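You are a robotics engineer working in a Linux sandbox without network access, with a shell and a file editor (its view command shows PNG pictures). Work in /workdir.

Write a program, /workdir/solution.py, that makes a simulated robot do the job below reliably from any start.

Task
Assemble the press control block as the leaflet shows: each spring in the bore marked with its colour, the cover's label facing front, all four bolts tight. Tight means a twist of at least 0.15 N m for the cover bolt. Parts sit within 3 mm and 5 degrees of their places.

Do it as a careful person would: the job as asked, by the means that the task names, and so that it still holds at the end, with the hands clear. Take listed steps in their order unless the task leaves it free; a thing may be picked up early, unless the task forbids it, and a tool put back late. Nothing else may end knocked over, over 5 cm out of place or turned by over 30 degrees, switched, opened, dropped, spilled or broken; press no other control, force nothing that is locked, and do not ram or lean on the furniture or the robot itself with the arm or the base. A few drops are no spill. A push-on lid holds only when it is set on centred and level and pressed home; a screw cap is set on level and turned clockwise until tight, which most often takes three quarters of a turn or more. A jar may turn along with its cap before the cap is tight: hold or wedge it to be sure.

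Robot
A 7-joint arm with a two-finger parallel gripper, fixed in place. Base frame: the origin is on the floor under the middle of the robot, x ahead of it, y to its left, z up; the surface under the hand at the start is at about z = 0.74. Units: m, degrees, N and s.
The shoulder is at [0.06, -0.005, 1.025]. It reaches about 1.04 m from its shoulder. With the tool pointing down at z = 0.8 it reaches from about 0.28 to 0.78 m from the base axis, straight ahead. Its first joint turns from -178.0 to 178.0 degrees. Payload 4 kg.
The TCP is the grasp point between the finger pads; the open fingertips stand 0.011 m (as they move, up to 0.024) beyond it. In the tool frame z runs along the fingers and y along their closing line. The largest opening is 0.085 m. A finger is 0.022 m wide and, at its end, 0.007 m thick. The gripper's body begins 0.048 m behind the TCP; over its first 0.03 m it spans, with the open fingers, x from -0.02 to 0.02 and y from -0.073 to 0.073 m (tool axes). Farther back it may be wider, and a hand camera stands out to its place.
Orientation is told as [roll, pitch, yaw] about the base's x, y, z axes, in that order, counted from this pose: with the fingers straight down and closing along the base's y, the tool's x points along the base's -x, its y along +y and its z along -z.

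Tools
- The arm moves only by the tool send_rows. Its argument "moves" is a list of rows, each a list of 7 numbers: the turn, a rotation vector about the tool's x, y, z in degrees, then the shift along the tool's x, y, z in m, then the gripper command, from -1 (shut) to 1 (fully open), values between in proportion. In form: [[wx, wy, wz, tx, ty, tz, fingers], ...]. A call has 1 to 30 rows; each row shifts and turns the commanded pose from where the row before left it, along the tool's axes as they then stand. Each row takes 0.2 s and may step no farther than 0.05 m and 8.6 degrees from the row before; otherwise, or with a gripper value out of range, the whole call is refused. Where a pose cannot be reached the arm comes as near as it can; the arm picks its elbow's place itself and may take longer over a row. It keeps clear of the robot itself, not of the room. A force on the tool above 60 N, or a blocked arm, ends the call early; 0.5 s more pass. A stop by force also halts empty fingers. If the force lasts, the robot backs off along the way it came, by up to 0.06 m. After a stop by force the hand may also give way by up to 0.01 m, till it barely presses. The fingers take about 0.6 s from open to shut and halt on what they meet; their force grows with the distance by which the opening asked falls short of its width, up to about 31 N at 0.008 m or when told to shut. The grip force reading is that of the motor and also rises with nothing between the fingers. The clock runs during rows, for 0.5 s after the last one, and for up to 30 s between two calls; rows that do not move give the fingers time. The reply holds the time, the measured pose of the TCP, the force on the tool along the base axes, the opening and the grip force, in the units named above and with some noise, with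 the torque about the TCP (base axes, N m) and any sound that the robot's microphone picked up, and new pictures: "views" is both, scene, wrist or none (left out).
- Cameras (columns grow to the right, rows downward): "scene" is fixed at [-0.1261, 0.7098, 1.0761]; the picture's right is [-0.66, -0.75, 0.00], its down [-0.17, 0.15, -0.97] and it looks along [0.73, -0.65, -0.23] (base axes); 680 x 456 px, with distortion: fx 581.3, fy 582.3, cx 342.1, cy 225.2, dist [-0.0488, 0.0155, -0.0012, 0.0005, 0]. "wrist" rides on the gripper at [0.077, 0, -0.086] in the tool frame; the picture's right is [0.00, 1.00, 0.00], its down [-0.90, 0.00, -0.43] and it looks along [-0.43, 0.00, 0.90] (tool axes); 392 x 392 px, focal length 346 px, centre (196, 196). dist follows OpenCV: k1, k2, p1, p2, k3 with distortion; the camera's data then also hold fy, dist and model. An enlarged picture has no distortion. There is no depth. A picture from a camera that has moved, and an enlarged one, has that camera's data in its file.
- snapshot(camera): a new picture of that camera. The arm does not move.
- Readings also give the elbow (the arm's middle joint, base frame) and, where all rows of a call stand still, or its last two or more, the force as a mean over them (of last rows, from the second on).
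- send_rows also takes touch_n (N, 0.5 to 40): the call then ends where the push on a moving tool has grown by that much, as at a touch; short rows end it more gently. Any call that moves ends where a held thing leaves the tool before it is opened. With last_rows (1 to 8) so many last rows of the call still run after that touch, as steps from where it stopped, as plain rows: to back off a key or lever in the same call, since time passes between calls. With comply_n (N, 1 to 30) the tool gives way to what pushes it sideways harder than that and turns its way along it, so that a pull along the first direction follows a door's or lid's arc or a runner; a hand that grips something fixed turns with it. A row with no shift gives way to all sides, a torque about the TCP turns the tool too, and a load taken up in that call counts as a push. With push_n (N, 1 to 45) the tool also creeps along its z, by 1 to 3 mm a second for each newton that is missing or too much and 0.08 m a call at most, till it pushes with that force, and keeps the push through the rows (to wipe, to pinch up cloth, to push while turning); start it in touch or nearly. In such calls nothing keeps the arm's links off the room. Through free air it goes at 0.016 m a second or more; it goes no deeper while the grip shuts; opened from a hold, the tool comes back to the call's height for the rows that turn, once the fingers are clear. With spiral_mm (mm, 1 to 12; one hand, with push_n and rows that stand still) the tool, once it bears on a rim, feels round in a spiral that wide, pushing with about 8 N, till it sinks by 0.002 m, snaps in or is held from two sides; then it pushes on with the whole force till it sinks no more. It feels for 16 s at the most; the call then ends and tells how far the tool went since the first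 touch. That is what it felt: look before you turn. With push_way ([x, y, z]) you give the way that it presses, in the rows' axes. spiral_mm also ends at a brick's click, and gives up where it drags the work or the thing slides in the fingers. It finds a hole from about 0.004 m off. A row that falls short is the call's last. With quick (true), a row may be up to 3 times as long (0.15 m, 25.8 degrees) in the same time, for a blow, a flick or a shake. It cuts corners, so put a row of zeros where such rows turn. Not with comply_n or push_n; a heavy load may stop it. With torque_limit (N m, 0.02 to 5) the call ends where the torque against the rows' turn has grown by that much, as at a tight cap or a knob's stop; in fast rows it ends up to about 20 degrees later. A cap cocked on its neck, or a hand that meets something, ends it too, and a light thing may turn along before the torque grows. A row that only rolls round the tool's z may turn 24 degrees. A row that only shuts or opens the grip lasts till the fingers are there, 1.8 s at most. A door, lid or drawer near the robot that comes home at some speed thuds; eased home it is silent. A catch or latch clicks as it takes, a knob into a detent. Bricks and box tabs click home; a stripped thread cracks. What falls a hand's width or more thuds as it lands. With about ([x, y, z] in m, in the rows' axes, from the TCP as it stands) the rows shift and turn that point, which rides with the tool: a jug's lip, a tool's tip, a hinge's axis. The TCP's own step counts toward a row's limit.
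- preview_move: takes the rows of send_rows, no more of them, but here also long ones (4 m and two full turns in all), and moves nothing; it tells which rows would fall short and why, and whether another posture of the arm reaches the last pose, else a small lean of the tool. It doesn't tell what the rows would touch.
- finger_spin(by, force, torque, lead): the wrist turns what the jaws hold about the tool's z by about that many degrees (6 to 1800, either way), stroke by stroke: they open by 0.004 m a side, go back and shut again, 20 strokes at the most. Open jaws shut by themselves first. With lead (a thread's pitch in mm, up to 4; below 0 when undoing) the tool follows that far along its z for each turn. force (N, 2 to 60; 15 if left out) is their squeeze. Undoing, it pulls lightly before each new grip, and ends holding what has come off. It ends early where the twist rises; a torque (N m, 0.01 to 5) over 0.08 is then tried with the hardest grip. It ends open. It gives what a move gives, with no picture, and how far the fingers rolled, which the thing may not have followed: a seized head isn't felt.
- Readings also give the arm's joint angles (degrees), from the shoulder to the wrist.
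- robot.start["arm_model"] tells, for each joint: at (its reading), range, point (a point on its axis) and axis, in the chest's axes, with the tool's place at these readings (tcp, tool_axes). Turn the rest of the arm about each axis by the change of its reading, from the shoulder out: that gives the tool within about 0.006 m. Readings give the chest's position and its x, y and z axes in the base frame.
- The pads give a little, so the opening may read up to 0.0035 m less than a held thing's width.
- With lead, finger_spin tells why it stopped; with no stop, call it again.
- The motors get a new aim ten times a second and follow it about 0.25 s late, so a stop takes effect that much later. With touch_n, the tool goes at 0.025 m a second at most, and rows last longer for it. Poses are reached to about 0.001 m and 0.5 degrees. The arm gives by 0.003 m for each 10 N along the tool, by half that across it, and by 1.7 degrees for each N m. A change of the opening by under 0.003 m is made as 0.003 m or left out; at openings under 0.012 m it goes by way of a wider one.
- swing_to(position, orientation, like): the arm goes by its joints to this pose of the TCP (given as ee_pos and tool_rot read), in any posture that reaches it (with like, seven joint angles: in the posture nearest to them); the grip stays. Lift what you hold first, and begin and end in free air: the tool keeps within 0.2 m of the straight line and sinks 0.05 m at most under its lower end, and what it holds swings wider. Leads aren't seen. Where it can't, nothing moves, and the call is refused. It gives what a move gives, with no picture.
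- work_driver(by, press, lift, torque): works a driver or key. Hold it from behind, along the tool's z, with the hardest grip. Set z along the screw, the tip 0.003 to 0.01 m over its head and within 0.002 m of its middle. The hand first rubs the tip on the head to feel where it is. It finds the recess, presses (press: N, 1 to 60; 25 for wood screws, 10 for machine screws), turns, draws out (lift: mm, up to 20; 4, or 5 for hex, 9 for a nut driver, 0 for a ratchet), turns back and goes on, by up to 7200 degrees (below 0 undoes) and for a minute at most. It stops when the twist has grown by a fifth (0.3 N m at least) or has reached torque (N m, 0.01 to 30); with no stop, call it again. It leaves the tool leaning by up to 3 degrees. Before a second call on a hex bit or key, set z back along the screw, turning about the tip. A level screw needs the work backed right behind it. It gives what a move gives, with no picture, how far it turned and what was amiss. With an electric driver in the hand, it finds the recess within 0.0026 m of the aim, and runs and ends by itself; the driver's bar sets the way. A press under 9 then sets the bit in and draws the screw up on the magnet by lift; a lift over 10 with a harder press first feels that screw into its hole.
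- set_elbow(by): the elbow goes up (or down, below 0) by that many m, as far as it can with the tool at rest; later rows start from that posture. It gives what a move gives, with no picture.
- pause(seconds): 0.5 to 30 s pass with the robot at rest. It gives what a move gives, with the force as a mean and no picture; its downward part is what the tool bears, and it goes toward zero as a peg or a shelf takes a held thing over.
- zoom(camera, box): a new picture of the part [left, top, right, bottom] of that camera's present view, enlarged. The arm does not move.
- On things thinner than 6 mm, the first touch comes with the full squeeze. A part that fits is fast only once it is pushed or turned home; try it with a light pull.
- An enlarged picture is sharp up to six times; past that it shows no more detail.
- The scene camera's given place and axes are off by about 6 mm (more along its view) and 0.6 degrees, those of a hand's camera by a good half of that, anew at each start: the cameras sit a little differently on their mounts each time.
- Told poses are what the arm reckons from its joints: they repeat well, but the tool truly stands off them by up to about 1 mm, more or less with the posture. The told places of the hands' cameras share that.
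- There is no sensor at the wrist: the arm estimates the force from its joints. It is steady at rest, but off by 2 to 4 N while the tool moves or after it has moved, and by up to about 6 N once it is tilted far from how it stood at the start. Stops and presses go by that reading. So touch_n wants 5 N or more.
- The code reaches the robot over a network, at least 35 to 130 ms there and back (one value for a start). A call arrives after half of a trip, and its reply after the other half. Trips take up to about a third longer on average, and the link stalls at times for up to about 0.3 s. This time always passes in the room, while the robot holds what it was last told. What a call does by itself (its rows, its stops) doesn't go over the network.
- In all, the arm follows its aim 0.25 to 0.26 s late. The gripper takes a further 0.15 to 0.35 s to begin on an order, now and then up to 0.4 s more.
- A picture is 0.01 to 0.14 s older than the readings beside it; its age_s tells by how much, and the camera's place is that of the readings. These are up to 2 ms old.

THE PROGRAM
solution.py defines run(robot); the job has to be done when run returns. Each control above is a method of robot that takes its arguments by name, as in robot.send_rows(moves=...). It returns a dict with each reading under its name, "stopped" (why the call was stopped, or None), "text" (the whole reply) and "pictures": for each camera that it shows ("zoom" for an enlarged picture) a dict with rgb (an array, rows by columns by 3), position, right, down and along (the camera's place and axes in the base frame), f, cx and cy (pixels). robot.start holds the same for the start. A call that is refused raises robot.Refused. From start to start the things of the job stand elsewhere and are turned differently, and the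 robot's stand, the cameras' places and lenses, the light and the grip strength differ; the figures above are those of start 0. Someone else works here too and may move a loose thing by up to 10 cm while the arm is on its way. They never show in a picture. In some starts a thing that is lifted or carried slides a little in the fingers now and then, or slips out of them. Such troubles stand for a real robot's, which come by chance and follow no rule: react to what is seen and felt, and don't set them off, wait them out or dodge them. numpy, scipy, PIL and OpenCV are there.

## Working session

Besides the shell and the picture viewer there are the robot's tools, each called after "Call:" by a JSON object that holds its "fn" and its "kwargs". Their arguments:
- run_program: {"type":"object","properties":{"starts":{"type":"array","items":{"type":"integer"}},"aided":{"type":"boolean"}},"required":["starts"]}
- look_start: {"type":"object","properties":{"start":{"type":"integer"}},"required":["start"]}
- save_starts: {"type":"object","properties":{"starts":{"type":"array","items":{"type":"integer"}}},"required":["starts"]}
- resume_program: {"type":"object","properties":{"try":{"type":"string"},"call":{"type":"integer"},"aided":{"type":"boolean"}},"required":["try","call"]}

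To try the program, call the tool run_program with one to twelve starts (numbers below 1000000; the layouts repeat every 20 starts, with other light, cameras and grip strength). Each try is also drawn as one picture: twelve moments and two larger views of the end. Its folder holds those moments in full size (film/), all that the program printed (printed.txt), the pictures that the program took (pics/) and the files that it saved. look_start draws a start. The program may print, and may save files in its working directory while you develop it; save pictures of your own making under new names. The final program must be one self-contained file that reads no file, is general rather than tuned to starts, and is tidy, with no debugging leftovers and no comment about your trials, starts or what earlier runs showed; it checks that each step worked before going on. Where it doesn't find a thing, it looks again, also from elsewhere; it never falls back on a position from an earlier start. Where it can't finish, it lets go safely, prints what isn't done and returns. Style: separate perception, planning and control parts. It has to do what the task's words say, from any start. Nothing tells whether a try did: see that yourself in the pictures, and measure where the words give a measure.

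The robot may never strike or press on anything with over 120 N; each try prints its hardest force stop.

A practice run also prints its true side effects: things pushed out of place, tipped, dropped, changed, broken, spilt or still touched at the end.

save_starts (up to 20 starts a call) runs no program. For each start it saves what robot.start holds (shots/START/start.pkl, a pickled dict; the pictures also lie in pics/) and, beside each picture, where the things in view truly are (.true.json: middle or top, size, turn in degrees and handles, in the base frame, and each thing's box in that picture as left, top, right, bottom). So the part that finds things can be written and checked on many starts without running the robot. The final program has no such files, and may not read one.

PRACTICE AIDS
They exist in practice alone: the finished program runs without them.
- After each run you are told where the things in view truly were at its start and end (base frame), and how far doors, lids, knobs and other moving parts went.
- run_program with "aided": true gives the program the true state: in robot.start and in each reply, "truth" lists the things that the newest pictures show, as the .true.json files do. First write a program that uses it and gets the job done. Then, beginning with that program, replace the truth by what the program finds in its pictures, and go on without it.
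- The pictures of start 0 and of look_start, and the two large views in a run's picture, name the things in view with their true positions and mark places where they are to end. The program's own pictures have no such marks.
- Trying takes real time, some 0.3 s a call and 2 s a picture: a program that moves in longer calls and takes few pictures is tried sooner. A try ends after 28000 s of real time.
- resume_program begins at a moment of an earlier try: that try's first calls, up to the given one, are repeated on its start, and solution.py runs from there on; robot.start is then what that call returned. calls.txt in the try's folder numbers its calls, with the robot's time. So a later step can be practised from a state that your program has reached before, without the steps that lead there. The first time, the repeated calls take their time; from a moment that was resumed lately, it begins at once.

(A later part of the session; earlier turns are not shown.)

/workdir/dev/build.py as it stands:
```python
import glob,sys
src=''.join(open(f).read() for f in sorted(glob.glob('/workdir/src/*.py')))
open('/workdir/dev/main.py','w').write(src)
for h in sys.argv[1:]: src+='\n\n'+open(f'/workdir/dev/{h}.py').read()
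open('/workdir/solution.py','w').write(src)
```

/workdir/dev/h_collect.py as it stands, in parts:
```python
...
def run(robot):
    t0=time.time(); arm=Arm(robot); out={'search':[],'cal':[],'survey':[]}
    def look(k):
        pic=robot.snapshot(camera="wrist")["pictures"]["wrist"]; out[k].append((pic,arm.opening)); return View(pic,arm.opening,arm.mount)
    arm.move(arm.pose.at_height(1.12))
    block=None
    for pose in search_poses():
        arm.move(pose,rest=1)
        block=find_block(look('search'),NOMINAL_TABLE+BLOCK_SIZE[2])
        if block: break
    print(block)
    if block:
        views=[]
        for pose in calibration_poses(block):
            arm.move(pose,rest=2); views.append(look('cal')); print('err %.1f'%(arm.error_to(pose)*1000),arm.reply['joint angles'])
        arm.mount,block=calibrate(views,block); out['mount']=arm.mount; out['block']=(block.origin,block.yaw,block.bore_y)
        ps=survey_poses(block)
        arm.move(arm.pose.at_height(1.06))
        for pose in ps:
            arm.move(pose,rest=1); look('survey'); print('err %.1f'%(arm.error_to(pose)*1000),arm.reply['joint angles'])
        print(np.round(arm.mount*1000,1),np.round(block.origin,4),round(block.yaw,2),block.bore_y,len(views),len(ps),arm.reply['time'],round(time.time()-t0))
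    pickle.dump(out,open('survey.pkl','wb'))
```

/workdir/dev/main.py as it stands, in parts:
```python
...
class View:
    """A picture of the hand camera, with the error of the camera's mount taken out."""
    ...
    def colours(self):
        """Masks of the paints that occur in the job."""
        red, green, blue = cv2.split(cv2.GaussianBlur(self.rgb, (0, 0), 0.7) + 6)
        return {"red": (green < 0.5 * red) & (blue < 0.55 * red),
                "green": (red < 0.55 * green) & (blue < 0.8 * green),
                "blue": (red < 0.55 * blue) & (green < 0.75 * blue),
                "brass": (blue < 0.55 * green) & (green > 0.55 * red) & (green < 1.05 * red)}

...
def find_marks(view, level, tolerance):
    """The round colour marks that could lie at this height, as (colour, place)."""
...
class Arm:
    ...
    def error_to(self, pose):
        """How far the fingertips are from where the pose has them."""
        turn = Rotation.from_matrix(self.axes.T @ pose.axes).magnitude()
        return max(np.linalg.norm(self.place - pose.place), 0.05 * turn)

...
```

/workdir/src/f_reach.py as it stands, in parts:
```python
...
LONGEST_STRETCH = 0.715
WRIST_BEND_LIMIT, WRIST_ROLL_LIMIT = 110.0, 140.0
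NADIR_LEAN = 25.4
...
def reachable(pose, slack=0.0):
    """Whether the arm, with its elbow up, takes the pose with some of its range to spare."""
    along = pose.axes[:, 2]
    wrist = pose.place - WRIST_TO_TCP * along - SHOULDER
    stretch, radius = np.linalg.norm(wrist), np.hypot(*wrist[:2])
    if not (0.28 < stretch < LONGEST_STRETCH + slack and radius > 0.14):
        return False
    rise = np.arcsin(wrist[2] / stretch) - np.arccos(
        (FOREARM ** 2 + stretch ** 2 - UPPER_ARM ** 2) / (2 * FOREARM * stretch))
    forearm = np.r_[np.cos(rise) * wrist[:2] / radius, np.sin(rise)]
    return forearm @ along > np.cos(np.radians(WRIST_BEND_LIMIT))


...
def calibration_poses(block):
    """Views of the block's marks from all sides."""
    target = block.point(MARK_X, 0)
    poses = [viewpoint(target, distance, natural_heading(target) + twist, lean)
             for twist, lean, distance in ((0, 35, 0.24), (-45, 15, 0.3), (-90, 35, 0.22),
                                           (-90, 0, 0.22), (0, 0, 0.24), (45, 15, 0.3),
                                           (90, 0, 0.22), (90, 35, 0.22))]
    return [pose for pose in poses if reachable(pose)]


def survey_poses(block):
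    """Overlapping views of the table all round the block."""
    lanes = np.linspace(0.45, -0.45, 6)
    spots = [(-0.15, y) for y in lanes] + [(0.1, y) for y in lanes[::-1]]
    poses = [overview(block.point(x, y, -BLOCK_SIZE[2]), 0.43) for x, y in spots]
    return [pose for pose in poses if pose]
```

Call:
{"fn": "run_program", "kwargs": {"starts": [0,1,19]}}

```text
start 0: the program ran to its end; ended at 51 s after 44 calls; force stops 0; side effects: none; picture: runs/016_start0/film.png
truly, at the start (base frame, m): valve cage middle [0.666, 0.271, 0.767], turned -66.0 degrees; hollow poppet middle [0.434, 0.325, 0.767], turned -10.0 degrees; green poppet spring middle [0.605, 0.335, 0.766], turned -90.0 degrees; valve cage middle [0.682, 0.334, 0.767], turned 115.0 degrees; hollow poppet middle [0.68, 0.412, 0.767], turned -100.0 degrees; red poppet spring middle [0.605, 0.427, 0.766], turned -90.0 degrees; valve cage middle [0.359, 0.377, 0.767], turned 57.0 degrees; hollow poppet middle [0.453, 0.199, 0.767], turned -92.0 degrees; blue poppet spring middle [0.605, 0.381, 0.766], turned -90.0 degrees; dowel pin middle [0.717, 0.024, 0.755], turned -172.0 degrees; dowel pin middle [0.711, -0.098, 0.755], turned -154.0 degrees; brass orifice middle [0.513, 0.109, 0.752], turned 154.0 degrees; blue control cover middle [0.492, -0.079, 0.756], turned 47.0 degrees; cover bolt middle [0.625, -0.16, 0.771], turned -90.0 degrees; cover bolt middle [0.625, -0.202, 0.771], turned -90.0 degrees; cover bolt middle [0.625, -0.244, 0.771], turned -90.0 degrees
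truly, at the end (base frame, m): valve cage middle [0.666, 0.271, 0.767], turned -66.0 degrees; hollow poppet middle [0.434, 0.325, 0.767], turned -10.0 degrees; green poppet spring middle [0.605, 0.335, 0.766], turned -90.0 degrees; valve cage middle [0.682, 0.334, 0.767], turned 115.0 degrees; hollow poppet middle [0.68, 0.412, 0.767], turned -100.0 degrees; red poppet spring middle [0.605, 0.427, 0.766], turned -90.0 degrees; valve cage middle [0.359, 0.377, 0.767], turned 57.0 degrees; hollow poppet middle [0.453, 0.199, 0.767], turned -92.0 degrees; blue poppet spring middle [0.605, 0.381, 0.766], turned -90.0 degrees; dowel pin middle [0.717, 0.024, 0.755], turned -172.0 degrees; dowel pin middle [0.711, -0.098, 0.755], turned -154.0 degrees; brass orifice middle [0.513, 0.109, 0.752], turned 154.0 degrees; blue control cover middle [0.492, -0.079, 0.756], turned 47.0 degrees; cover bolt middle [0.625, -0.16, 0.771], turned -90.0 degrees; cover bolt middle [0.625, -0.202, 0.771], turned -90.0 degrees; cover bolt middle [0.625, -0.244, 0.771], turned -90.0 degrees
Block(origin=array([0.58250193, 0.15060366, 0.796     ]), yaw=-0.22166241124446628, bore_y={'green': 0.056, 'red': 0.0, 'blue': -0.056})
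err 1.5 [17.7, 14.3, 0.7, 131.7, 8.6, -1.2, -8.5]
err 0.6 [42.8, 24.8, 27.8, 90.2, -0.5, 56.9, -45.7]
err 0.6 [64.0, 50.4, 44.2, 79.5, 1.5, 68.2, -103.3]
err 0.7 [32.7, 35.9, 29.2, 86.1, -18.9, 62.7, -72.2]
err 0.6 [21.0, 36.6, 7.1, 77.3, -4.6, 66.7, 3.6]
err 0.7 [3.8, 24.1, -9.3, 89.2, -8.8, 57.5, 54.3]
err 0.6 [10.1, 35.1, -14.7, 85.0, 9.6, 60.8, 80.3]
err 1.0 [-21.6, 48.5, -27.8, 77.4, -13.7, 69.8, 113.7]
err 1.4 [53.1, 33.5, -9.4, 64.1, 6.7, 57.5, -3.8]
err 0.9 [42.1, 13.3, -8.0, 94.5, 3.4, 46.8, -2.9]
err 0.7 [31.1, -2.5, -1.4, 112.0, -0.4, 45.4, 0.9]
err 0.4 [22.8, -12.8, 10.8, 120.7, 4.6, 46.5, -5.1]
err 0.6 [9.1, -11.9, 21.6, 119.4, 9.2, 46.5, -10.0]
err 0.7 [-1.4, 1.4, 39.6, 108.9, -2.7, 44.6, 3.5]
err 1.8 [-8.3, 32.2, 31.8, 69.2, -22.1, 58.4, 14.3]
err 1.2 [7.9, 23.5, 29.0, 82.2, -17.2, 52.2, 12.7]
err 1.3 [20.3, 21.6, 22.3, 83.8, -12.8, 51.1, 10.3]
err 0.9 [32.0, 27.5, 18.3, 74.5, -12.1, 54.2, 8.5]
err 0.7 [39.5, 39.7, 13.3, 52.5, -11.0, 63.0, 5.5]
err 0.7 [46.8, 50.2, 10.5, 35.2, -10.1, 63.9, 3.6]
[ 0.3  1.8  7.7  0.  -2.1 -0.6] [0.5803 0.1496 0.7958] -0.14 {'green': 0.056, 'red': 0.0, 'blue': -0.056} 8 12 50.5 118

start 1: the program ran to its end; ended at 53 s after 44 calls; force stops 0; side effects: none; picture: runs/016_start1/film.png
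truly, at the start (base frame, m): valve cage middle [0.397, 0.27, 0.767], turned 119.0 degrees; hollow poppet middle [0.44, 0.363, 0.767], turned 18.0 degrees; green poppet spring middle [0.659, 0.174, 0.759], turned -38.0 degrees; valve cage middle [0.469, 0.131, 0.767], turned 98.0 degrees; hollow poppet middle [0.493, 0.377, 0.767], turned -101.0 degrees; red poppet spring middle [0.605, 0.327, 0.766], turned -90.0 degrees; valve cage middle [0.537, 0.235, 0.767], turned -142.0 degrees; hollow poppet middle [0.84, 0.381, 0.767], turned -127.0 degrees; blue poppet spring middle [0.605, 0.281, 0.766], turned -90.0 degrees; dowel pin middle [0.458, -0.204, 0.755], turned 56.0 degrees; dowel pin middle [0.585, -0.078, 0.755], turned -1.0 degrees; brass orifice middle [0.558, -0.424, 0.752], turned 96.0 degrees; blue control cover middle [0.553, -0.216, 0.756], turned -82.0 degrees; cover bolt middle [0.625, -0.26, 0.771], turned -90.0 degrees; cover bolt middle [0.625, -0.302, 0.771], turned -90.0 degrees; cover bolt middle [0.625, -0.344, 0.771], turned -90.0 degrees
truly, at the end (base frame, m): valve cage middle [0.397, 0.27, 0.767], turned 119.0 degrees; hollow poppet middle [0.44, 0.363, 0.767], turned 18.0 degrees; valve cage middle [0.469, 0.131, 0.767], turned 98.0 degrees; hollow poppet middle [0.493, 0.377, 0.767], turned -101.0 degrees; red poppet spring middle [0.605, 0.327, 0.766], turned -90.0 degrees; valve cage middle [0.537, 0.235, 0.767], turned -142.0 degrees; hollow poppet middle [0.84, 0.381, 0.767], turned -127.0 degrees; blue poppet spring middle [0.605, 0.281, 0.766], turned -90.0 degrees; dowel pin middle [0.458, -0.204, 0.755], turned 56.0 degrees; dowel pin middle [0.585, -0.078, 0.755], turned -1.0 degrees; brass orifice middle [0.558,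 -0.424, 0.752], turned 96.0 degrees; blue control cover middle [0.553, -0.216, 0.756], turned -82.0 degrees; cover bolt middle [0.625, -0.26, 0.771], turned -90.0 degrees; cover bolt middle [0.625, -0.302, 0.771], turned -90.0 degrees; cover bolt middle [0.625, -0.344, 0.771], turned -90.0 degrees; cover bolt middle [0.625, -0.386, 0.771], turned -90.0 degrees
Block(origin=array([0.58015864, 0.04919399, 0.796     ]), yaw=0.019038822618000495, bore_y={'green': 0.056, 'red': 0.0, 'blue': -0.056})
err 1.4 [8.1, 12.0, 3.4, 135.4, 28.0, -2.6, -27.1]
err 0.4 [19.0, 21.0, 8.2, 93.7, 10.7, 56.6, -56.2]
err 0.4 [46.6, 44.0, 27.7, 84.5, 15.4, 67.1, -115.6]
err 0.9 [12.6, 31.9, 13.9, 90.1, -8.3, 59.3, -80.6]
err 0.7 [0.5, 33.9, -8.4, 82.6, 5.0, 63.9, -4.3]
err 1.1 [-20.0, 23.3, -25.9, 92.9, -1.4, 55.5, 48.2]
err 1.2 [-10.2, 35.4, -29.1, 88.8, 18.7, 61.1, 72.2]
err 0.8 [-43.5, 51.2, -45.6, 82.3, -0.2, 66.0, 104.2]
err 1.6 [34.4, 23.5, -28.7, 82.7, 16.7, 51.7, -12.2]
err 1.5 [16.5, 4.8, -26.3, 105.5, 3.7, 44.7, -3.2]
err 0.9 [4.8, -9.5, -12.7, 117.7, -4.8, 46.2, 5.2]
err 0.7 [-7.3, -12.7, -0.6, 120.4, -0.4, 46.9, 0.9]
err 0.8 [-18.2, -4.6, 11.7, 114.0, 2.0, 45.1, -1.8]
err 0.5 [-28.7, 11.3, 22.5, 97.6, -7.2, 46.6, 6.4]
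err 1.6 [-26.7, 38.2, 13.6, 54.9, -11.1, 62.7, 6.1]
err 0.8 [-13.3, 25.9, 10.2, 76.3, -6.6, 52.7, 4.9]
err 0.9 [-0.7, 20.9, 4.7, 83.5, -3.0, 50.2, 2.6]
err 1.6 [12.3, 23.1, -0.8, 80.4, 0.8, 51.2, -0.7]
err 0.9 [24.5, 31.8, -5.2, 66.1, 3.7, 56.9, -1.9]
err 0.4 [37.1, 49.4, -6.7, 33.6, 5.8, 71.8, -2.0]
[ 0.2 -0.8  0.8 -4.2 -1.5 -1.7] [0.5794 0.0508 0.7965] 0.31 {'green': 0.056, 'red': 0.0, 'blue': -0.056} 8 12 53.3 119

start 19: the program ran to its end; ended at 55 s after 46 calls; force stops 0; side effects: none; picture: runs/016_start19/film.png
truly, at the start (base frame, m): valve cage middle [0.271, 0.507, 0.767], turned -36.0 degrees; hollow poppet middle [0.159, 0.54, 0.767], turned 130.0 degrees; green poppet spring middle [0.398, 0.579, 0.759], turned 37.0 degrees; valve cage middle [0.181, 0.651, 0.767], turned 171.0 degrees; hollow poppet middle [0.253, 0.387, 0.767], turned -72.0 degrees; red poppet spring middle [0.267, 0.659, 0.766], turned -45.0 degrees; valve cage middle [0.155, 0.447, 0.767], turned -126.0 degrees; hollow poppet middle [0.315, 0.757, 0.767], turned 134.0 degrees; blue poppet spring middle [0.3, 0.626, 0.766], turned -45.0 degrees; dowel pin middle [0.728, 0.139, 0.755], turned -133.0 degrees; dowel pin middle [0.744, 0.311, 0.755], turned -14.0 degrees; brass orifice middle [0.566, 0.181, 0.752], turned 168.0 degrees; blue control cover middle [0.42, 0.259, 0.756], turned -16.0 degrees; cover bolt middle [0.697, 0.258, 0.771], turned -45.0 degrees; cover bolt middle [0.726, 0.228, 0.771], turned -45.0 degrees; cover bolt middle [0.756, 0.199, 0.771], turned -45.0 degrees
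truly, at the end (base frame, m): valve cage middle [0.271, 0.507, 0.767], turned -36.0 degrees; hollow poppet middle [0.159, 0.54, 0.767], turned 130.0 degrees; green poppet spring middle [0.398, 0.579, 0.759], turned 37.0 degrees; valve cage middle [0.181, 0.651, 0.767], turned 171.0 degrees; hollow poppet middle [0.253, 0.387, 0.767], turned -72.0 degrees; red poppet spring middle [0.267, 0.659, 0.766], turned -45.0 degrees; valve cage middle [0.155, 0.447, 0.767], turned -126.0 degrees; hollow poppet middle [0.315, 0.757, 0.767], turned 134.0 degrees; blue poppet spring middle [0.3, 0.626, 0.766], turned -45.0 degrees; dowel pin middle [0.728, 0.139, 0.755], turned -133.0 degrees; dowel pin middle [0.744, 0.311, 0.755], turned -14.0 degrees; brass orifice middle [0.566, 0.181, 0.752], turned 168.0 degrees; blue control cover middle [0.42, 0.259, 0.756], turned -16.0 degrees; cover bolt middle [0.697, 0.258, 0.771], turned -45.0 degrees; cover bolt middle [0.726, 0.228, 0.771], turned -45.0 degrees; cover bolt middle [0.756, 0.199, 0.771], turned -45.0 degrees
Block(origin=array([0.44356666, 0.45125149, 0.796     ]), yaw=44.95648981946246, bore_y={'green': 0.056, 'red': 0.0, 'blue': -0.056})
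err 0.8 [47.4, 19.2, -2.8, 124.0, 27.0, 1.6, -26.4]
err 0.4 [59.3, 29.7, 5.3, 79.4, 10.1, 61.6, -54.1]
err 1.0 [83.3, 51.3, 23.8, 67.5, 15.5, 74.9, -111.7]
err 0.8 [52.8, 39.8, 9.0, 74.7, -6.4, 65.7, -83.7]
err 0.6 [43.6, 43.6, -12.8, 65.1, 9.3, 72.4, -5.7]
err 0.3 [25.7, 33.3, -30.9, 78.5, 7.1, 61.2, 41.3]
err 1.0 [34.2, 45.0, -34.1, 72.6, 24.6, 69.8, 71.3]
err 0.9 [6.9, 59.1, -49.0, 66.2, 6.3, 73.3, 97.9]
err 1.6 [77.8, 28.7, -25.8, 74.3, 17.4, 54.6, -11.6]
err 1.9 [60.5, 11.9, -24.7, 97.7, 8.9, 46.4, -7.8]
err 0.8 [45.0, 0.1, -16.4, 109.9, -0.3, 44.6, 0.6]
err 0.8 [33.0, -2.8, -5.1, 112.6, -1.0, 44.8, 1.0]
err 1.5 [22.2, 4.3, 5.0, 105.1, -0.3, 45.5, 0.7]
err 1.4 [10.4, 17.6, 12.0, 88.8, -6.2, 48.5, 5.0]
err 1.8 [16.9, 49.6, 9.6, 33.0, -8.7, 72.3, 2.7]
err 1.3 [29.7, 35.7, 6.6, 59.4, -5.0, 59.9, 3.3]
err 0.9 [42.3, 30.2, 2.2, 69.0, -1.5, 55.1, 1.1]
err 0.4 [54.6, 32.4, -2.1, 65.0, 1.6, 57.5, -1.2]
err 1.2 [67.7, 41.0, -3.7, 49.7, 2.9, 63.9, -1.0]
err 0.7 [78.4, 46.9, -5.8, 41.9, 5.0, 60.0, -2.0]
[-0.1  0.6  5.4 -1.9 10.  -0.9] [0.4452 0.4458 0.7958] 44.83 {'green': 0.056, 'red': 0.0, 'blue': -0.056} 8 12 55.0 130
```

```bash
cd /workdir; python3 - <<'E'
import pickle,cv2,numpy as np
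o=pickle.load(open('runs/016_start1/survey.pkl','rb'))
ims=[p['rgb'] for p,_ in o['survey']]
cv2.imwrite('dev/t.png',np.vstack([np.hstack(ims[i:i+4]) for i in (0,4,8)])[...,::-1])
E
ls -la --time-style=full-iso runs/016_start1/pics | head -8; nproc; uptime
```

```text
total 4460
drwxr-xr-x 2 agent agent   4096 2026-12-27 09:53:11.833743011 +0000 .
drwxr-xr-x 4 agent agent   4096 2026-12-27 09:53:28.725742252 +0000 ..
-rw-r--r-- 1 agent agent    277 1970-01-01 00:00:00.000000000 +0000 000_scene.json
-rw-r--r-- 1 agent agent 403861 1970-01-01 00:00:00.000000000 +0000 000_scene.png
-rw-r--r-- 1 agent agent    196 1970-01-01 00:00:00.000000000 +0000 000_wrist.json
-rw-r--r-- 1 agent agent 191817 1970-01-01 00:00:00.000000000 +0000 000_wrist.png
-rw-r--r-- 1 agent agent    198 1970-01-01 00:00:00.000000000 +0000 004_wrist.json
2
 09:53:57 up  1:53,  0 users,  load average: 0.16, 0.11, 0.03
```

View /workdir/dev/t.png

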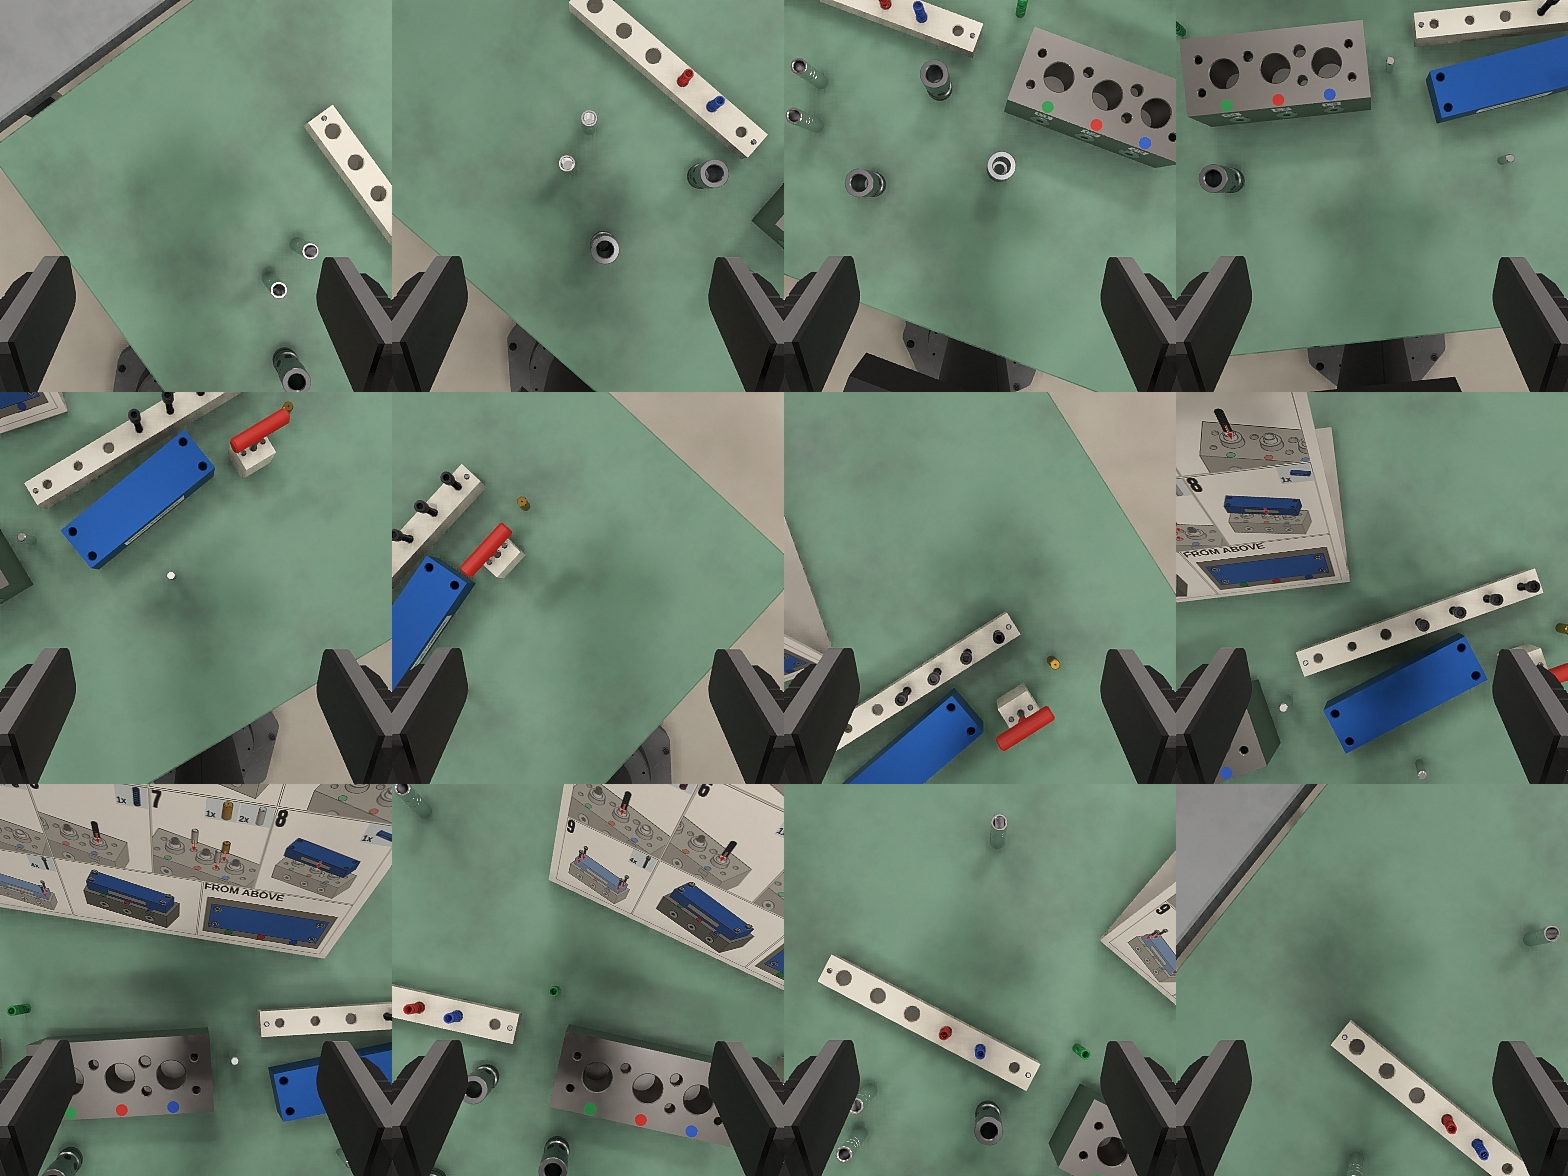

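```bash
cd /workdir; python3 - <<'E'
p='src/f_reach.py'; s=open(p).read()
s=s.replace("WRIST_BEND_LIMIT, WRIST_ROLL_LIMIT = 110.0, 140.0","WRIST_BEND_RANGE, WRIST_ROLL_LIMIT = (10.0, 110.0), 140.0")
s=s.replace("    return forearm @ along > np.cos(np.radians(WRIST_BEND_LIMIT))","    return WRIST_BEND_RANGE[0] < np.degrees(np.arccos(forearm @ along)) < WRIST_BEND_RANGE[1]")
s=s.replace("((0, 35, 0.24),","((0, 22, 0.27),")
s=s.replace("np.linspace(0.45, -0.45, 6)","np.linspace(0.43, -0.43, 6)").replace("(-0.15, y)","(-0.13, y)").replace("(0.1, y)","(0.11, y)")
open(p,'w').write(s)
p='dev/h_collect.py'; s=open(p).read()
s=s.replace("print('err %.1f'%(arm.error_to(pose)*1000),arm.reply['joint angles'])","pass")
s=s.replace("    print(block)\n","")
s=s.replace("""        pic=robot.snapshot(camera="wrist")["pictures"]["wrist"];""","""        t=time.time(); r=robot.snapshot(camera="wrist"); pic=r["pictures"]["wrist"]; out['tp']+=time.time()-t; out['truth']+=r.get('truth',[]);""")
s=s.replace("'survey':[]}","'survey':[],'tp':0,'truth':[]}").replace("round(time.time()-t0))","round(time.time()-t0),round(out['tp']))")
open(p,'w').write(s)
E
python3 dev/build.py h_collect
```

```text
(no output)
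```

Call:
{"fn": "run_program", "kwargs": {"starts": [2,3,4,5,6,7,8,9], "aided": true}}

```text
start 2: the program ran to its end; ended at 51 s after 44 calls; force stops 0; side effects: none; picture: runs/017_start2/film.png
truly, at the start (base frame, m): valve cage middle [0.662, 0.38, 0.767], turned -160.0 degrees; hollow poppet middle [0.612, 0.465, 0.767], turned 168.0 degrees; green poppet spring middle [0.504, 0.05, 0.759], turned -29.0 degrees; valve cage middle [0.692, 0.162, 0.767], turned 121.0 degrees; hollow poppet middle [0.502, 0.215, 0.767], turned -71.0 degrees; red poppet spring middle [0.605, 0.227, 0.766], turned -90.0 degrees; valve cage middle [0.452, 0.123, 0.767], turned 153.0 degrees; hollow poppet middle [0.486, -0.058, 0.767], turned 174.0 degrees; blue poppet spring middle [0.605, 0.181, 0.766], turned -90.0 degrees; dowel pin middle [0.692, -0.344, 0.755], turned -160.0 degrees; dowel pin middle [0.708, -0.425, 0.755], turned -169.0 degrees; brass orifice middle [0.467, -0.138, 0.752], turned 141.0 degrees; blue control cover middle [0.457, -0.315, 0.756], turned -125.0 degrees; cover bolt middle [0.625, -0.36, 0.771], turned -90.0 degrees; cover bolt middle [0.625, -0.402, 0.771], turned -90.0 degrees; cover bolt middle [0.625, -0.444, 0.771], turned -90.0 degrees
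truly, at the end (base frame, m): valve cage middle [0.662, 0.38, 0.767], turned -160.0 degrees; hollow poppet middle [0.612, 0.465, 0.767], turned 168.0 degrees; green poppet spring middle [0.504, 0.05, 0.759], turned -29.0 degrees; valve cage middle [0.692, 0.162, 0.767], turned 121.0 degrees; hollow poppet middle [0.502, 0.215, 0.767], turned -71.0 degrees; red poppet spring middle [0.605, 0.227, 0.766], turned -90.0 degrees; valve cage middle [0.452, 0.123, 0.767], turned 153.0 degrees; hollow poppet middle [0.486, -0.058, 0.767], turned 174.0 degrees; blue poppet spring middle [0.605, 0.181, 0.766], turned -90.0 degrees; dowel pin middle [0.692, -0.344, 0.755], turned -160.0 degrees; dowel pin middle [0.708, -0.425, 0.755], turned -169.0 degrees; brass orifice middle [0.467, -0.138, 0.752], turned 141.0 degrees; blue control cover middle [0.457, -0.315, 0.756], turned -125.0 degrees; cover bolt middle [0.625, -0.36, 0.771], turned -90.0 degrees; cover bolt middle [0.625, -0.402, 0.771], turned -90.0 degrees; cover bolt middle [0.625, -0.444, 0.771], turned -90.0 degrees
[ 2.8  2.1  1.   3.8 -3.5 -1.5] [ 0.5799 -0.0491  0.7958] 0.21 {'green': 0.056, 'red': 0.0, 'blue': -0.056} 8 12 51.0 145 53

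start 3: the program ran to its end; ended at 52 s after 44 calls; force stops 0; side effects: none; picture: runs/017_start3/film.png
truly, at the start (base frame, m): valve cage middle [0.402, 0.187, 0.767], turned -72.0 degrees; hollow poppet middle [0.733, 0.233, 0.767], turned -101.0 degrees; green poppet spring middle [0.605, 0.235, 0.766], turned -90.0 degrees; valve cage middle [0.769, 0.317, 0.767], turned 27.0 degrees; hollow poppet middle [0.786, 0.233, 0.767], turned -49.0 degrees; red poppet spring middle [0.605, 0.327, 0.766], turned -90.0 degrees; valve cage middle [0.686, 0.146, 0.767], turned 9.0 degrees; hollow poppet middle [0.494, 0.232, 0.767], turned 70.0 degrees; blue poppet spring middle [0.605, 0.281, 0.766], turned -90.0 degrees; dowel pin middle [0.504, 0.041, 0.755], turned 61.0 degrees; dowel pin middle [0.653, -0.074, 0.755], turned -93.0 degrees; brass orifice middle [0.679, -0.065, 0.752], turned 62.0 degrees; blue control cover middle [0.438, -0.072, 0.756], turned -81.0 degrees; cover bolt middle [0.625, -0.26, 0.771], turned -90.0 degrees; cover bolt middle [0.625, -0.302, 0.771], turned -90.0 degrees; cover bolt middle [0.625, -0.344, 0.771], turned -90.0 degrees
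truly, at the end (base frame, m): valve cage middle [0.402, 0.187, 0.767], turned -72.0 degrees; hollow poppet middle [0.733, 0.233, 0.767], turned -101.0 degrees; green poppet spring middle [0.605, 0.235, 0.766], turned -90.0 degrees; valve cage middle [0.769, 0.317, 0.767], turned 27.0 degrees; hollow poppet middle [0.786, 0.233, 0.767], turned -49.0 degrees; red poppet spring middle [0.605, 0.327, 0.766], turned -90.0 degrees; valve cage middle [0.686, 0.146, 0.767], turned 9.0 degrees; hollow poppet middle [0.494, 0.232, 0.767], turned 70.0 degrees; blue poppet spring middle [0.605, 0.281, 0.766], turned -90.0 degrees; dowel pin middle [0.504, 0.041, 0.755], turned 61.0 degrees; dowel pin middle [0.653, -0.074, 0.755], turned -93.0 degrees; brass orifice middle [0.679, -0.065, 0.752], turned 62.0 degrees; blue control cover middle [0.438, -0.072, 0.756], turned -81.0 degrees; cover bolt middle [0.625, -0.26, 0.771], turned -90.0 degrees; cover bolt middle [0.625, -0.302, 0.771], turned -90.0 degrees; cover bolt middle [0.625, -0.344, 0.771], turned -90.0 degrees
[-1.2 -2.1  1.7  1.6 -0.6  0.1] [0.5786 0.0501 0.7955] -0.23 {'green': 0.056, 'red': 0.0, 'blue': -0.056} 8 12 51.9 121 44

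start 4: the program ran to its end; ended at 55 s after 44 calls; force stops 0; side effects: none; picture: runs/017_start4/film.png
truly, at the start (base frame, m): valve cage middle [0.577, 0.399, 0.767], turned 100.0 degrees; hollow poppet middle [0.718, 0.224, 0.767], turned 0.0 degrees; green poppet spring middle [0.655, 0.285, 0.766], turned -90.0 degrees; valve cage middle [0.763, 0.166, 0.767], turned -109.0 degrees; hollow poppet middle [0.434, 0.207, 0.767], turned 50.0 degrees; red poppet spring middle [0.655, 0.377, 0.766], turned -90.0 degrees; valve cage middle [0.805, 0.391, 0.767], turned -85.0 degrees; hollow poppet middle [0.746, 0.112, 0.767], turned -20.0 degrees; blue poppet spring middle [0.655, 0.331, 0.766], turned -90.0 degrees; dowel pin middle [0.485, -0.132, 0.755], turned 161.0 degrees; dowel pin middle [0.77, -0.204, 0.755], turned -71.0 degrees; blue control cover middle [0.602, -0.117, 0.756], turned -103.0 degrees; cover bolt middle [0.675, -0.21, 0.771], turned -90.0 degrees; cover bolt middle [0.675, -0.252, 0.771], turned -90.0 degrees; cover bolt middle [0.675, -0.294, 0.771], turned -90.0 degrees; cover bolt middle [0.675, -0.336, 0.771], turned -90.0 degrees
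truly, at the end (base frame, m): valve cage middle [0.577, 0.399, 0.767], turned 100.0 degrees; hollow poppet middle [0.718, 0.224, 0.767], turned 0.0 degrees; green poppet spring middle [0.655, 0.285, 0.766], turned -90.0 degrees; valve cage middle [0.763, 0.166, 0.767], turned -109.0 degrees; hollow poppet middle [0.434, 0.207, 0.767], turned 50.0 degrees; red poppet spring middle [0.655, 0.377, 0.766], turned -90.0 degrees; valve cage middle [0.805, 0.391, 0.767], turned -85.0 degrees; hollow poppet middle [0.746, 0.112, 0.767], turned -20.0 degrees; blue poppet spring middle [0.655, 0.331, 0.766], turned -90.0 degrees; dowel pin middle [0.485, -0.132, 0.755], turned 161.0 degrees; dowel pin middle [0.77, -0.204, 0.755], turned -71.0 degrees; blue control cover middle [0.602, -0.117, 0.756], turned -103.0 degrees; cover bolt middle [0.675, -0.21, 0.771], turned -90.0 degrees; cover bolt middle [0.675, -0.252, 0.771], turned -90.0 degrees; cover bolt middle [0.675, -0.294, 0.771], turned -90.0 degrees; cover bolt middle [0.675, -0.336, 0.771], turned -90.0 degrees
[-1.9 -0.1 -1.4 -7.9 -1.2 -0.4] [0.6304 0.0995 0.7946] 0.12 {'green': 0.056, 'red': 0.0, 'blue': -0.056} 8 12 54.5 154 55

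start 5: the program ran to its end; ended at 50 s after 44 calls; force stops 0; side effects: none; picture: runs/017_start5/film.png
truly, at the start (base frame, m): valve cage middle [0.687, 0.406, 0.767], turned -149.0 degrees; hollow poppet middle [0.544, 0.595, 0.767], turned -139.0 degrees; green poppet spring middle [0.538, 0.254, 0.759], turned -110.0 degrees; valve cage middle [0.512, 0.523, 0.767], turned -61.0 degrees; hollow poppet middle [0.443, 0.126, 0.767], turned 120.0 degrees; red poppet spring middle [0.605, 0.377, 0.766], turned -90.0 degrees; valve cage middle [0.674, 0.284, 0.767], turned -93.0 degrees; hollow poppet middle [0.768, 0.463, 0.767], turned -158.0 degrees; blue poppet spring middle [0.605, 0.331, 0.766], turned -90.0 degrees; dowel pin middle [0.65, 0.002, 0.755], turned -107.0 degrees; dowel pin middle [0.613, -0.05, 0.755], turned -60.0 degrees; brass orifice middle [0.638, -0.377, 0.752], turned 131.0 degrees; blue control cover middle [0.438, -0.046, 0.756], turned -123.0 degrees; cover bolt middle [0.625, -0.21, 0.771], turned -90.0 degrees; cover bolt middle [0.625, -0.252, 0.771], turned -90.0 degrees; cover bolt middle [0.625, -0.294, 0.771], turned -90.0 degrees
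truly, at the end (base frame, m): valve cage middle [0.687, 0.406, 0.767], turned -149.0 degrees; hollow poppet middle [0.544, 0.595, 0.767], turned -139.0 degrees; green poppet spring middle [0.538, 0.254, 0.759], turned -110.0 degrees; valve cage middle [0.512, 0.523, 0.767], turned -61.0 degrees; hollow poppet middle [0.443, 0.126, 0.767], turned 120.0 degrees; red poppet spring middle [0.605, 0.377, 0.766], turned -90.0 degrees; valve cage middle [0.674, 0.284, 0.767], turned -93.0 degrees; hollow poppet middle [0.768, 0.463, 0.767], turned -158.0 degrees; blue poppet spring middle [0.605, 0.331, 0.766], turned -90.0 degrees; dowel pin middle [0.65, 0.002, 0.755], turned -107.0 degrees; dowel pin middle [0.613, -0.05, 0.755], turned -60.0 degrees; brass orifice middle [0.638, -0.377, 0.752], turned 131.0 degrees; blue control cover middle [0.438, -0.046, 0.756], turned -123.0 degrees; cover bolt middle [0.625, -0.21, 0.771], turned -90.0 degrees; cover bolt middle [0.625, -0.252, 0.771], turned -90.0 degrees; cover bolt middle [0.625, -0.294, 0.771], turned -90.0 degrees
[ 0.1  0.   4.3 -0.5 -3.  -0.3] [0.579  0.1004 0.7956] -0.13 {'green': 0.056, 'red': 0.0, 'blue': -0.056} 8 12 49.8 139 51

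start 6: the program ran to its end; ended at 50 s after 44 calls; force stops 0; side effects: none; picture: runs/017_start6/film.png
truly, at the start (base frame, m): valve cage middle [0.407, 0.229, 0.767], turned 117.0 degrees; hollow poppet middle [0.499, 0.453, 0.767], turned 177.0 degrees; green poppet spring middle [0.67, 0.181, 0.759], turned -107.0 degrees; valve cage middle [0.38, 0.425, 0.767], turned -97.0 degrees; hollow poppet middle [0.558, 0.258, 0.767], turned 51.0 degrees; red poppet spring middle [0.605, 0.327, 0.766], turned -90.0 degrees; valve cage middle [0.683, 0.286, 0.767], turned -138.0 degrees; hollow poppet middle [0.654, 0.517, 0.767], turned 85.0 degrees; blue poppet spring middle [0.605, 0.281, 0.766], turned -90.0 degrees; dowel pin middle [0.721, -0.32, 0.755], turned -54.0 degrees; dowel pin middle [0.67, 0.149, 0.755], turned 125.0 degrees; brass orifice middle [0.682, -0.037, 0.752], turned 113.0 degrees; blue control cover middle [0.516, -0.163, 0.756], turned 95.0 degrees; cover bolt middle [0.625, -0.26, 0.771], turned -90.0 degrees; cover bolt middle [0.625, -0.302, 0.771], turned -90.0 degrees; cover bolt middle [0.625, -0.344, 0.771], turned -90.0 degrees
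truly, at the end (base frame, m): valve cage middle [0.407, 0.229, 0.767], turned 117.0 degrees; hollow poppet middle [0.499, 0.453, 0.767], turned 177.0 degrees; green poppet spring middle [0.67, 0.181, 0.759], turned -107.0 degrees; valve cage middle [0.38, 0.425, 0.767], turned -97.0 degrees; hollow poppet middle [0.558, 0.258, 0.767], turned 51.0 degrees; red poppet spring middle [0.605, 0.327, 0.766], turned -90.0 degrees; valve cage middle [0.683, 0.286, 0.767], turned -138.0 degrees; hollow poppet middle [0.654, 0.517, 0.767], turned 85.0 degrees; blue poppet spring middle [0.605, 0.281, 0.766], turned -90.0 degrees; dowel pin middle [0.721, -0.32, 0.755], turned -54.0 degrees; dowel pin middle [0.67, 0.149, 0.755], turned 125.0 degrees; brass orifice middle [0.682, -0.037, 0.752], turned 113.0 degrees; blue control cover middle [0.516, -0.163, 0.756], turned 95.0 degrees; cover bolt middle [0.625, -0.26, 0.771], turned -90.0 degrees; cover bolt middle [0.625, -0.302, 0.771], turned -90.0 degrees; cover bolt middle [0.625, -0.344, 0.771], turned -90.0 degrees
[-3.5  0.7  7.6 -2.6 -4.  -0.8] [0.5808 0.0492 0.7958] -0.14 {'green': 0.056, 'red': 0.0, 'blue': -0.056} 8 12 50.2 136 46

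start 7: the program ran to its end; ended at 51 s after 44 calls; force stops 0; side effects: none; picture: runs/017_start7/film.png
truly, at the start (base frame, m): valve cage middle [0.451, 0.154, 0.767], turned 176.0 degrees; hollow poppet middle [0.445, 0.226, 0.767], turned -38.0 degrees; green poppet spring middle [0.605, 0.285, 0.766], turned -90.0 degrees; valve cage middle [0.685, 0.273, 0.767], turned 15.0 degrees; hollow poppet middle [0.692, 0.215, 0.767], turned 8.0 degrees; red poppet spring middle [0.605, 0.377, 0.766], turned -90.0 degrees; valve cage middle [0.447, 0.298, 0.767], turned 36.0 degrees; hollow poppet middle [0.674, 0.115, 0.767], turned -88.0 degrees; blue poppet spring middle [0.605, 0.331, 0.766], turned -90.0 degrees; dowel pin middle [0.476, -0.084, 0.755], turned 34.0 degrees; dowel pin middle [0.452, -0.015, 0.755], turned 103.0 degrees; brass orifice middle [0.651, -0.083, 0.752], turned -115.0 degrees; blue control cover middle [0.561, -0.128, 0.756], turned -93.0 degrees; cover bolt middle [0.625, -0.21, 0.771], turned -90.0 degrees; cover bolt middle [0.625, -0.252, 0.771], turned -90.0 degrees; cover bolt middle [0.625, -0.294, 0.771], turned -90.0 degrees
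truly, at the end (base frame, m): valve cage middle [0.451, 0.154, 0.767], turned 176.0 degrees; hollow poppet middle [0.445, 0.226, 0.767], turned -38.0 degrees; green poppet spring middle [0.605, 0.285, 0.766], turned -90.0 degrees; valve cage middle [0.685, 0.273, 0.767], turned 15.0 degrees; hollow poppet middle [0.692, 0.215, 0.767], turned 8.0 degrees; red poppet spring middle [0.605, 0.377, 0.766], turned -90.0 degrees; valve cage middle [0.447, 0.298, 0.767], turned 36.0 degrees; hollow poppet middle [0.674, 0.115, 0.767], turned -88.0 degrees; blue poppet spring middle [0.605, 0.331, 0.766], turned -90.0 degrees; dowel pin middle [0.476, -0.084, 0.755], turned 34.0 degrees; dowel pin middle [0.452, -0.015, 0.755], turned 103.0 degrees; brass orifice middle [0.651, -0.083, 0.752], turned -115.0 degrees; blue control cover middle [0.561, -0.128, 0.756], turned -93.0 degrees; cover bolt middle [0.625, -0.21, 0.771], turned -90.0 degrees; cover bolt middle [0.625, -0.252, 0.771], turned -90.0 degrees; cover bolt middle [0.625, -0.294, 0.771], turned -90.0 degrees
[-4.2  0.2 -2.8  3.8 -8.5  1. ] [0.5803 0.1002 0.7957] 0.17 {'green': 0.056, 'red': 0.0, 'blue': -0.056} 8 12 50.9 114 40

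start 8: the program ran to its end; ended at 46 s after 21 calls; force stops 0; side effects: none; picture: runs/017_start8/film.png
truly, at the start (base frame, m): valve cage middle [0.387, 0.285, 0.767], turned 139.0 degrees; hollow poppet middle [0.464, 0.42, 0.767], turned -42.0 degrees; green poppet spring middle [0.605, 0.335, 0.766], turned -90.0 degrees; valve cage middle [0.742, 0.383, 0.767], turned 144.0 degrees; hollow poppet middle [0.743, 0.452, 0.767], turned 40.0 degrees; red poppet spring middle [0.605, 0.427, 0.766], turned -90.0 degrees; valve cage middle [0.481, 0.24, 0.767], turned 133.0 degrees; hollow poppet middle [0.378, 0.419, 0.767], turned -22.0 degrees; blue poppet spring middle [0.605, 0.381, 0.766], turned -90.0 degrees; dowel pin middle [0.6, 0.009, 0.755], turned -46.0 degrees; dowel pin middle [0.474, -0.027, 0.755], turned 169.0 degrees; brass orifice middle [0.488, -0.082, 0.752], turned -172.0 degrees; blue control cover middle [0.559, -0.113, 0.756], turned -83.0 degrees; cover bolt middle [0.625, -0.16, 0.771], turned -90.0 degrees; cover bolt middle [0.625, -0.202, 0.771], turned -90.0 degrees; cover bolt middle [0.625, -0.244, 0.771], turned -90.0 degrees
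truly, at the end (base frame, m): valve cage middle [0.387, 0.285, 0.767], turned 139.0 degrees; hollow poppet middle [0.464, 0.42, 0.767], turned -42.0 degrees; green poppet spring middle [0.605, 0.335, 0.766], turned -90.0 degrees; valve cage middle [0.742, 0.383, 0.767], turned 144.0 degrees; hollow poppet middle [0.743, 0.452, 0.767], turned 40.0 degrees; red poppet spring middle [0.605, 0.427, 0.766], turned -90.0 degrees; valve cage middle [0.481, 0.24, 0.767], turned 133.0 degrees; hollow poppet middle [0.378, 0.419, 0.767], turned -22.0 degrees; blue poppet spring middle [0.605, 0.381, 0.766], turned -90.0 degrees; dowel pin middle [0.6, 0.009, 0.755], turned -46.0 degrees; dowel pin middle [0.474, -0.027, 0.755], turned 169.0 degrees; brass orifice middle [0.488, -0.082, 0.752], turned -172.0 degrees; blue control cover middle [0.559, -0.113, 0.756], turned -83.0 degrees; cover bolt middle [0.625, -0.16, 0.771], turned -90.0 degrees; cover bolt middle [0.625, -0.202, 0.771], turned -90.0 degrees; cover bolt middle [0.625, -0.244, 0.771], turned -90.0 degrees

start 9: the program ran to its end; ended at 55 s after 44 calls; force stops 0; side effects: none; picture: runs/017_start9/film.png
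truly, at the start (base frame, m): valve cage middle [0.511, 0.368, 0.767], turned -15.0 degrees; hollow poppet middle [0.859, 0.316, 0.767], turned 68.0 degrees; green poppet spring middle [0.66, 0.148, 0.759], turned 67.0 degrees; valve cage middle [0.51, 0.0, 0.767], turned -27.0 degrees; hollow poppet middle [0.624, 0.182, 0.767], turned 76.0 degrees; red poppet spring middle [0.655, 0.277, 0.766], turned -90.0 degrees; valve cage middle [0.756, 0.13, 0.767], turned 7.0 degrees; hollow poppet middle [0.391, 0.138, 0.767], turned -83.0 degrees; blue poppet spring middle [0.655, 0.231, 0.766], turned -90.0 degrees; dowel pin middle [0.727, -0.046, 0.755], turned 55.0 degrees; dowel pin middle [0.766, -0.46, 0.755], turned -121.0 degrees; brass orifice middle [0.764, 0.016, 0.752], turned -36.0 degrees; blue control cover middle [0.467, -0.134, 0.756], turned -123.0 degrees; cover bolt middle [0.675, -0.31, 0.771], turned -90.0 degrees; cover bolt middle [0.675, -0.352, 0.771], turned -90.0 degrees; cover bolt middle [0.675, -0.394, 0.771], turned -90.0 degrees
truly, at the end (base frame, m): valve cage middle [0.511, 0.368, 0.767], turned -15.0 degrees; hollow poppet middle [0.859, 0.316, 0.767], turned 68.0 degrees; green poppet spring middle [0.66, 0.148, 0.759], turned 67.0 degrees; valve cage middle [0.51, 0.0, 0.767], turned -27.0 degrees; hollow poppet middle [0.624, 0.182, 0.767], turned 76.0 degrees; red poppet spring middle [0.655, 0.277, 0.766], turned -90.0 degrees; valve cage middle [0.756, 0.13, 0.767], turned 7.0 degrees; hollow poppet middle [0.391, 0.138, 0.767], turned -83.0 degrees; blue poppet spring middle [0.655, 0.231, 0.766], turned -90.0 degrees; dowel pin middle [0.766, -0.46, 0.755], turned -121.0 degrees; brass orifice middle [0.764, 0.016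, 0.752], turned -36.0 degrees; blue control cover middle [0.467, -0.134, 0.756], turned -123.0 degrees; cover bolt middle [0.675, -0.31, 0.771], turned -90.0 degrees; cover bolt middle [0.675, -0.352, 0.771], turned -90.0 degrees; cover bolt middle [0.675, -0.394, 0.771], turned -90.0 degrees; cover bolt middle [0.675, -0.436, 0.771], turned -90.0 degrees
[ 1.6 -2.5  2.7  6.4  1.4 -0.7] [ 6.30e-01 -5.00e-04  7.96e-01] -0.08 {'green': 0.056, 'red': 0.0, 'blue': -0.056} 8 12 54.7 119 43
```

```bash
cd /workdir; python3 - <<'E'
import sys; sys.path.insert(0,'dev')
from main import *
import pickle
o=pickle.load(open('runs/017_start8/survey.pkl','rb'))
vs=[View(p,w,np.zeros(6)) for p,w in o['search']]
for v in vs[:3]: print(find_marks(v,.796,.25))
v=vs[0]
m=np.dstack([v.colours[c] for c in ('red','green','blue')]).astype(np.uint8)*255
t=np.dstack([v.bare_table*255*v.clear]*3).astype(np.uint8)
cv2.imwrite('dev/t.png',np.hstack([v.rgb.astype(np.uint8),m,t,vs[1].rgb.astype(np.uint8)])[...,::-1])
E
```

```text
[('red', array([0.54654864, 0.14824619, 0.796     ])), ('blue', array([0.54659467, 0.09135085, 0.796     ]))]
[('red', array([0.54934838, 0.14503174, 0.796     ]))]
[]
```

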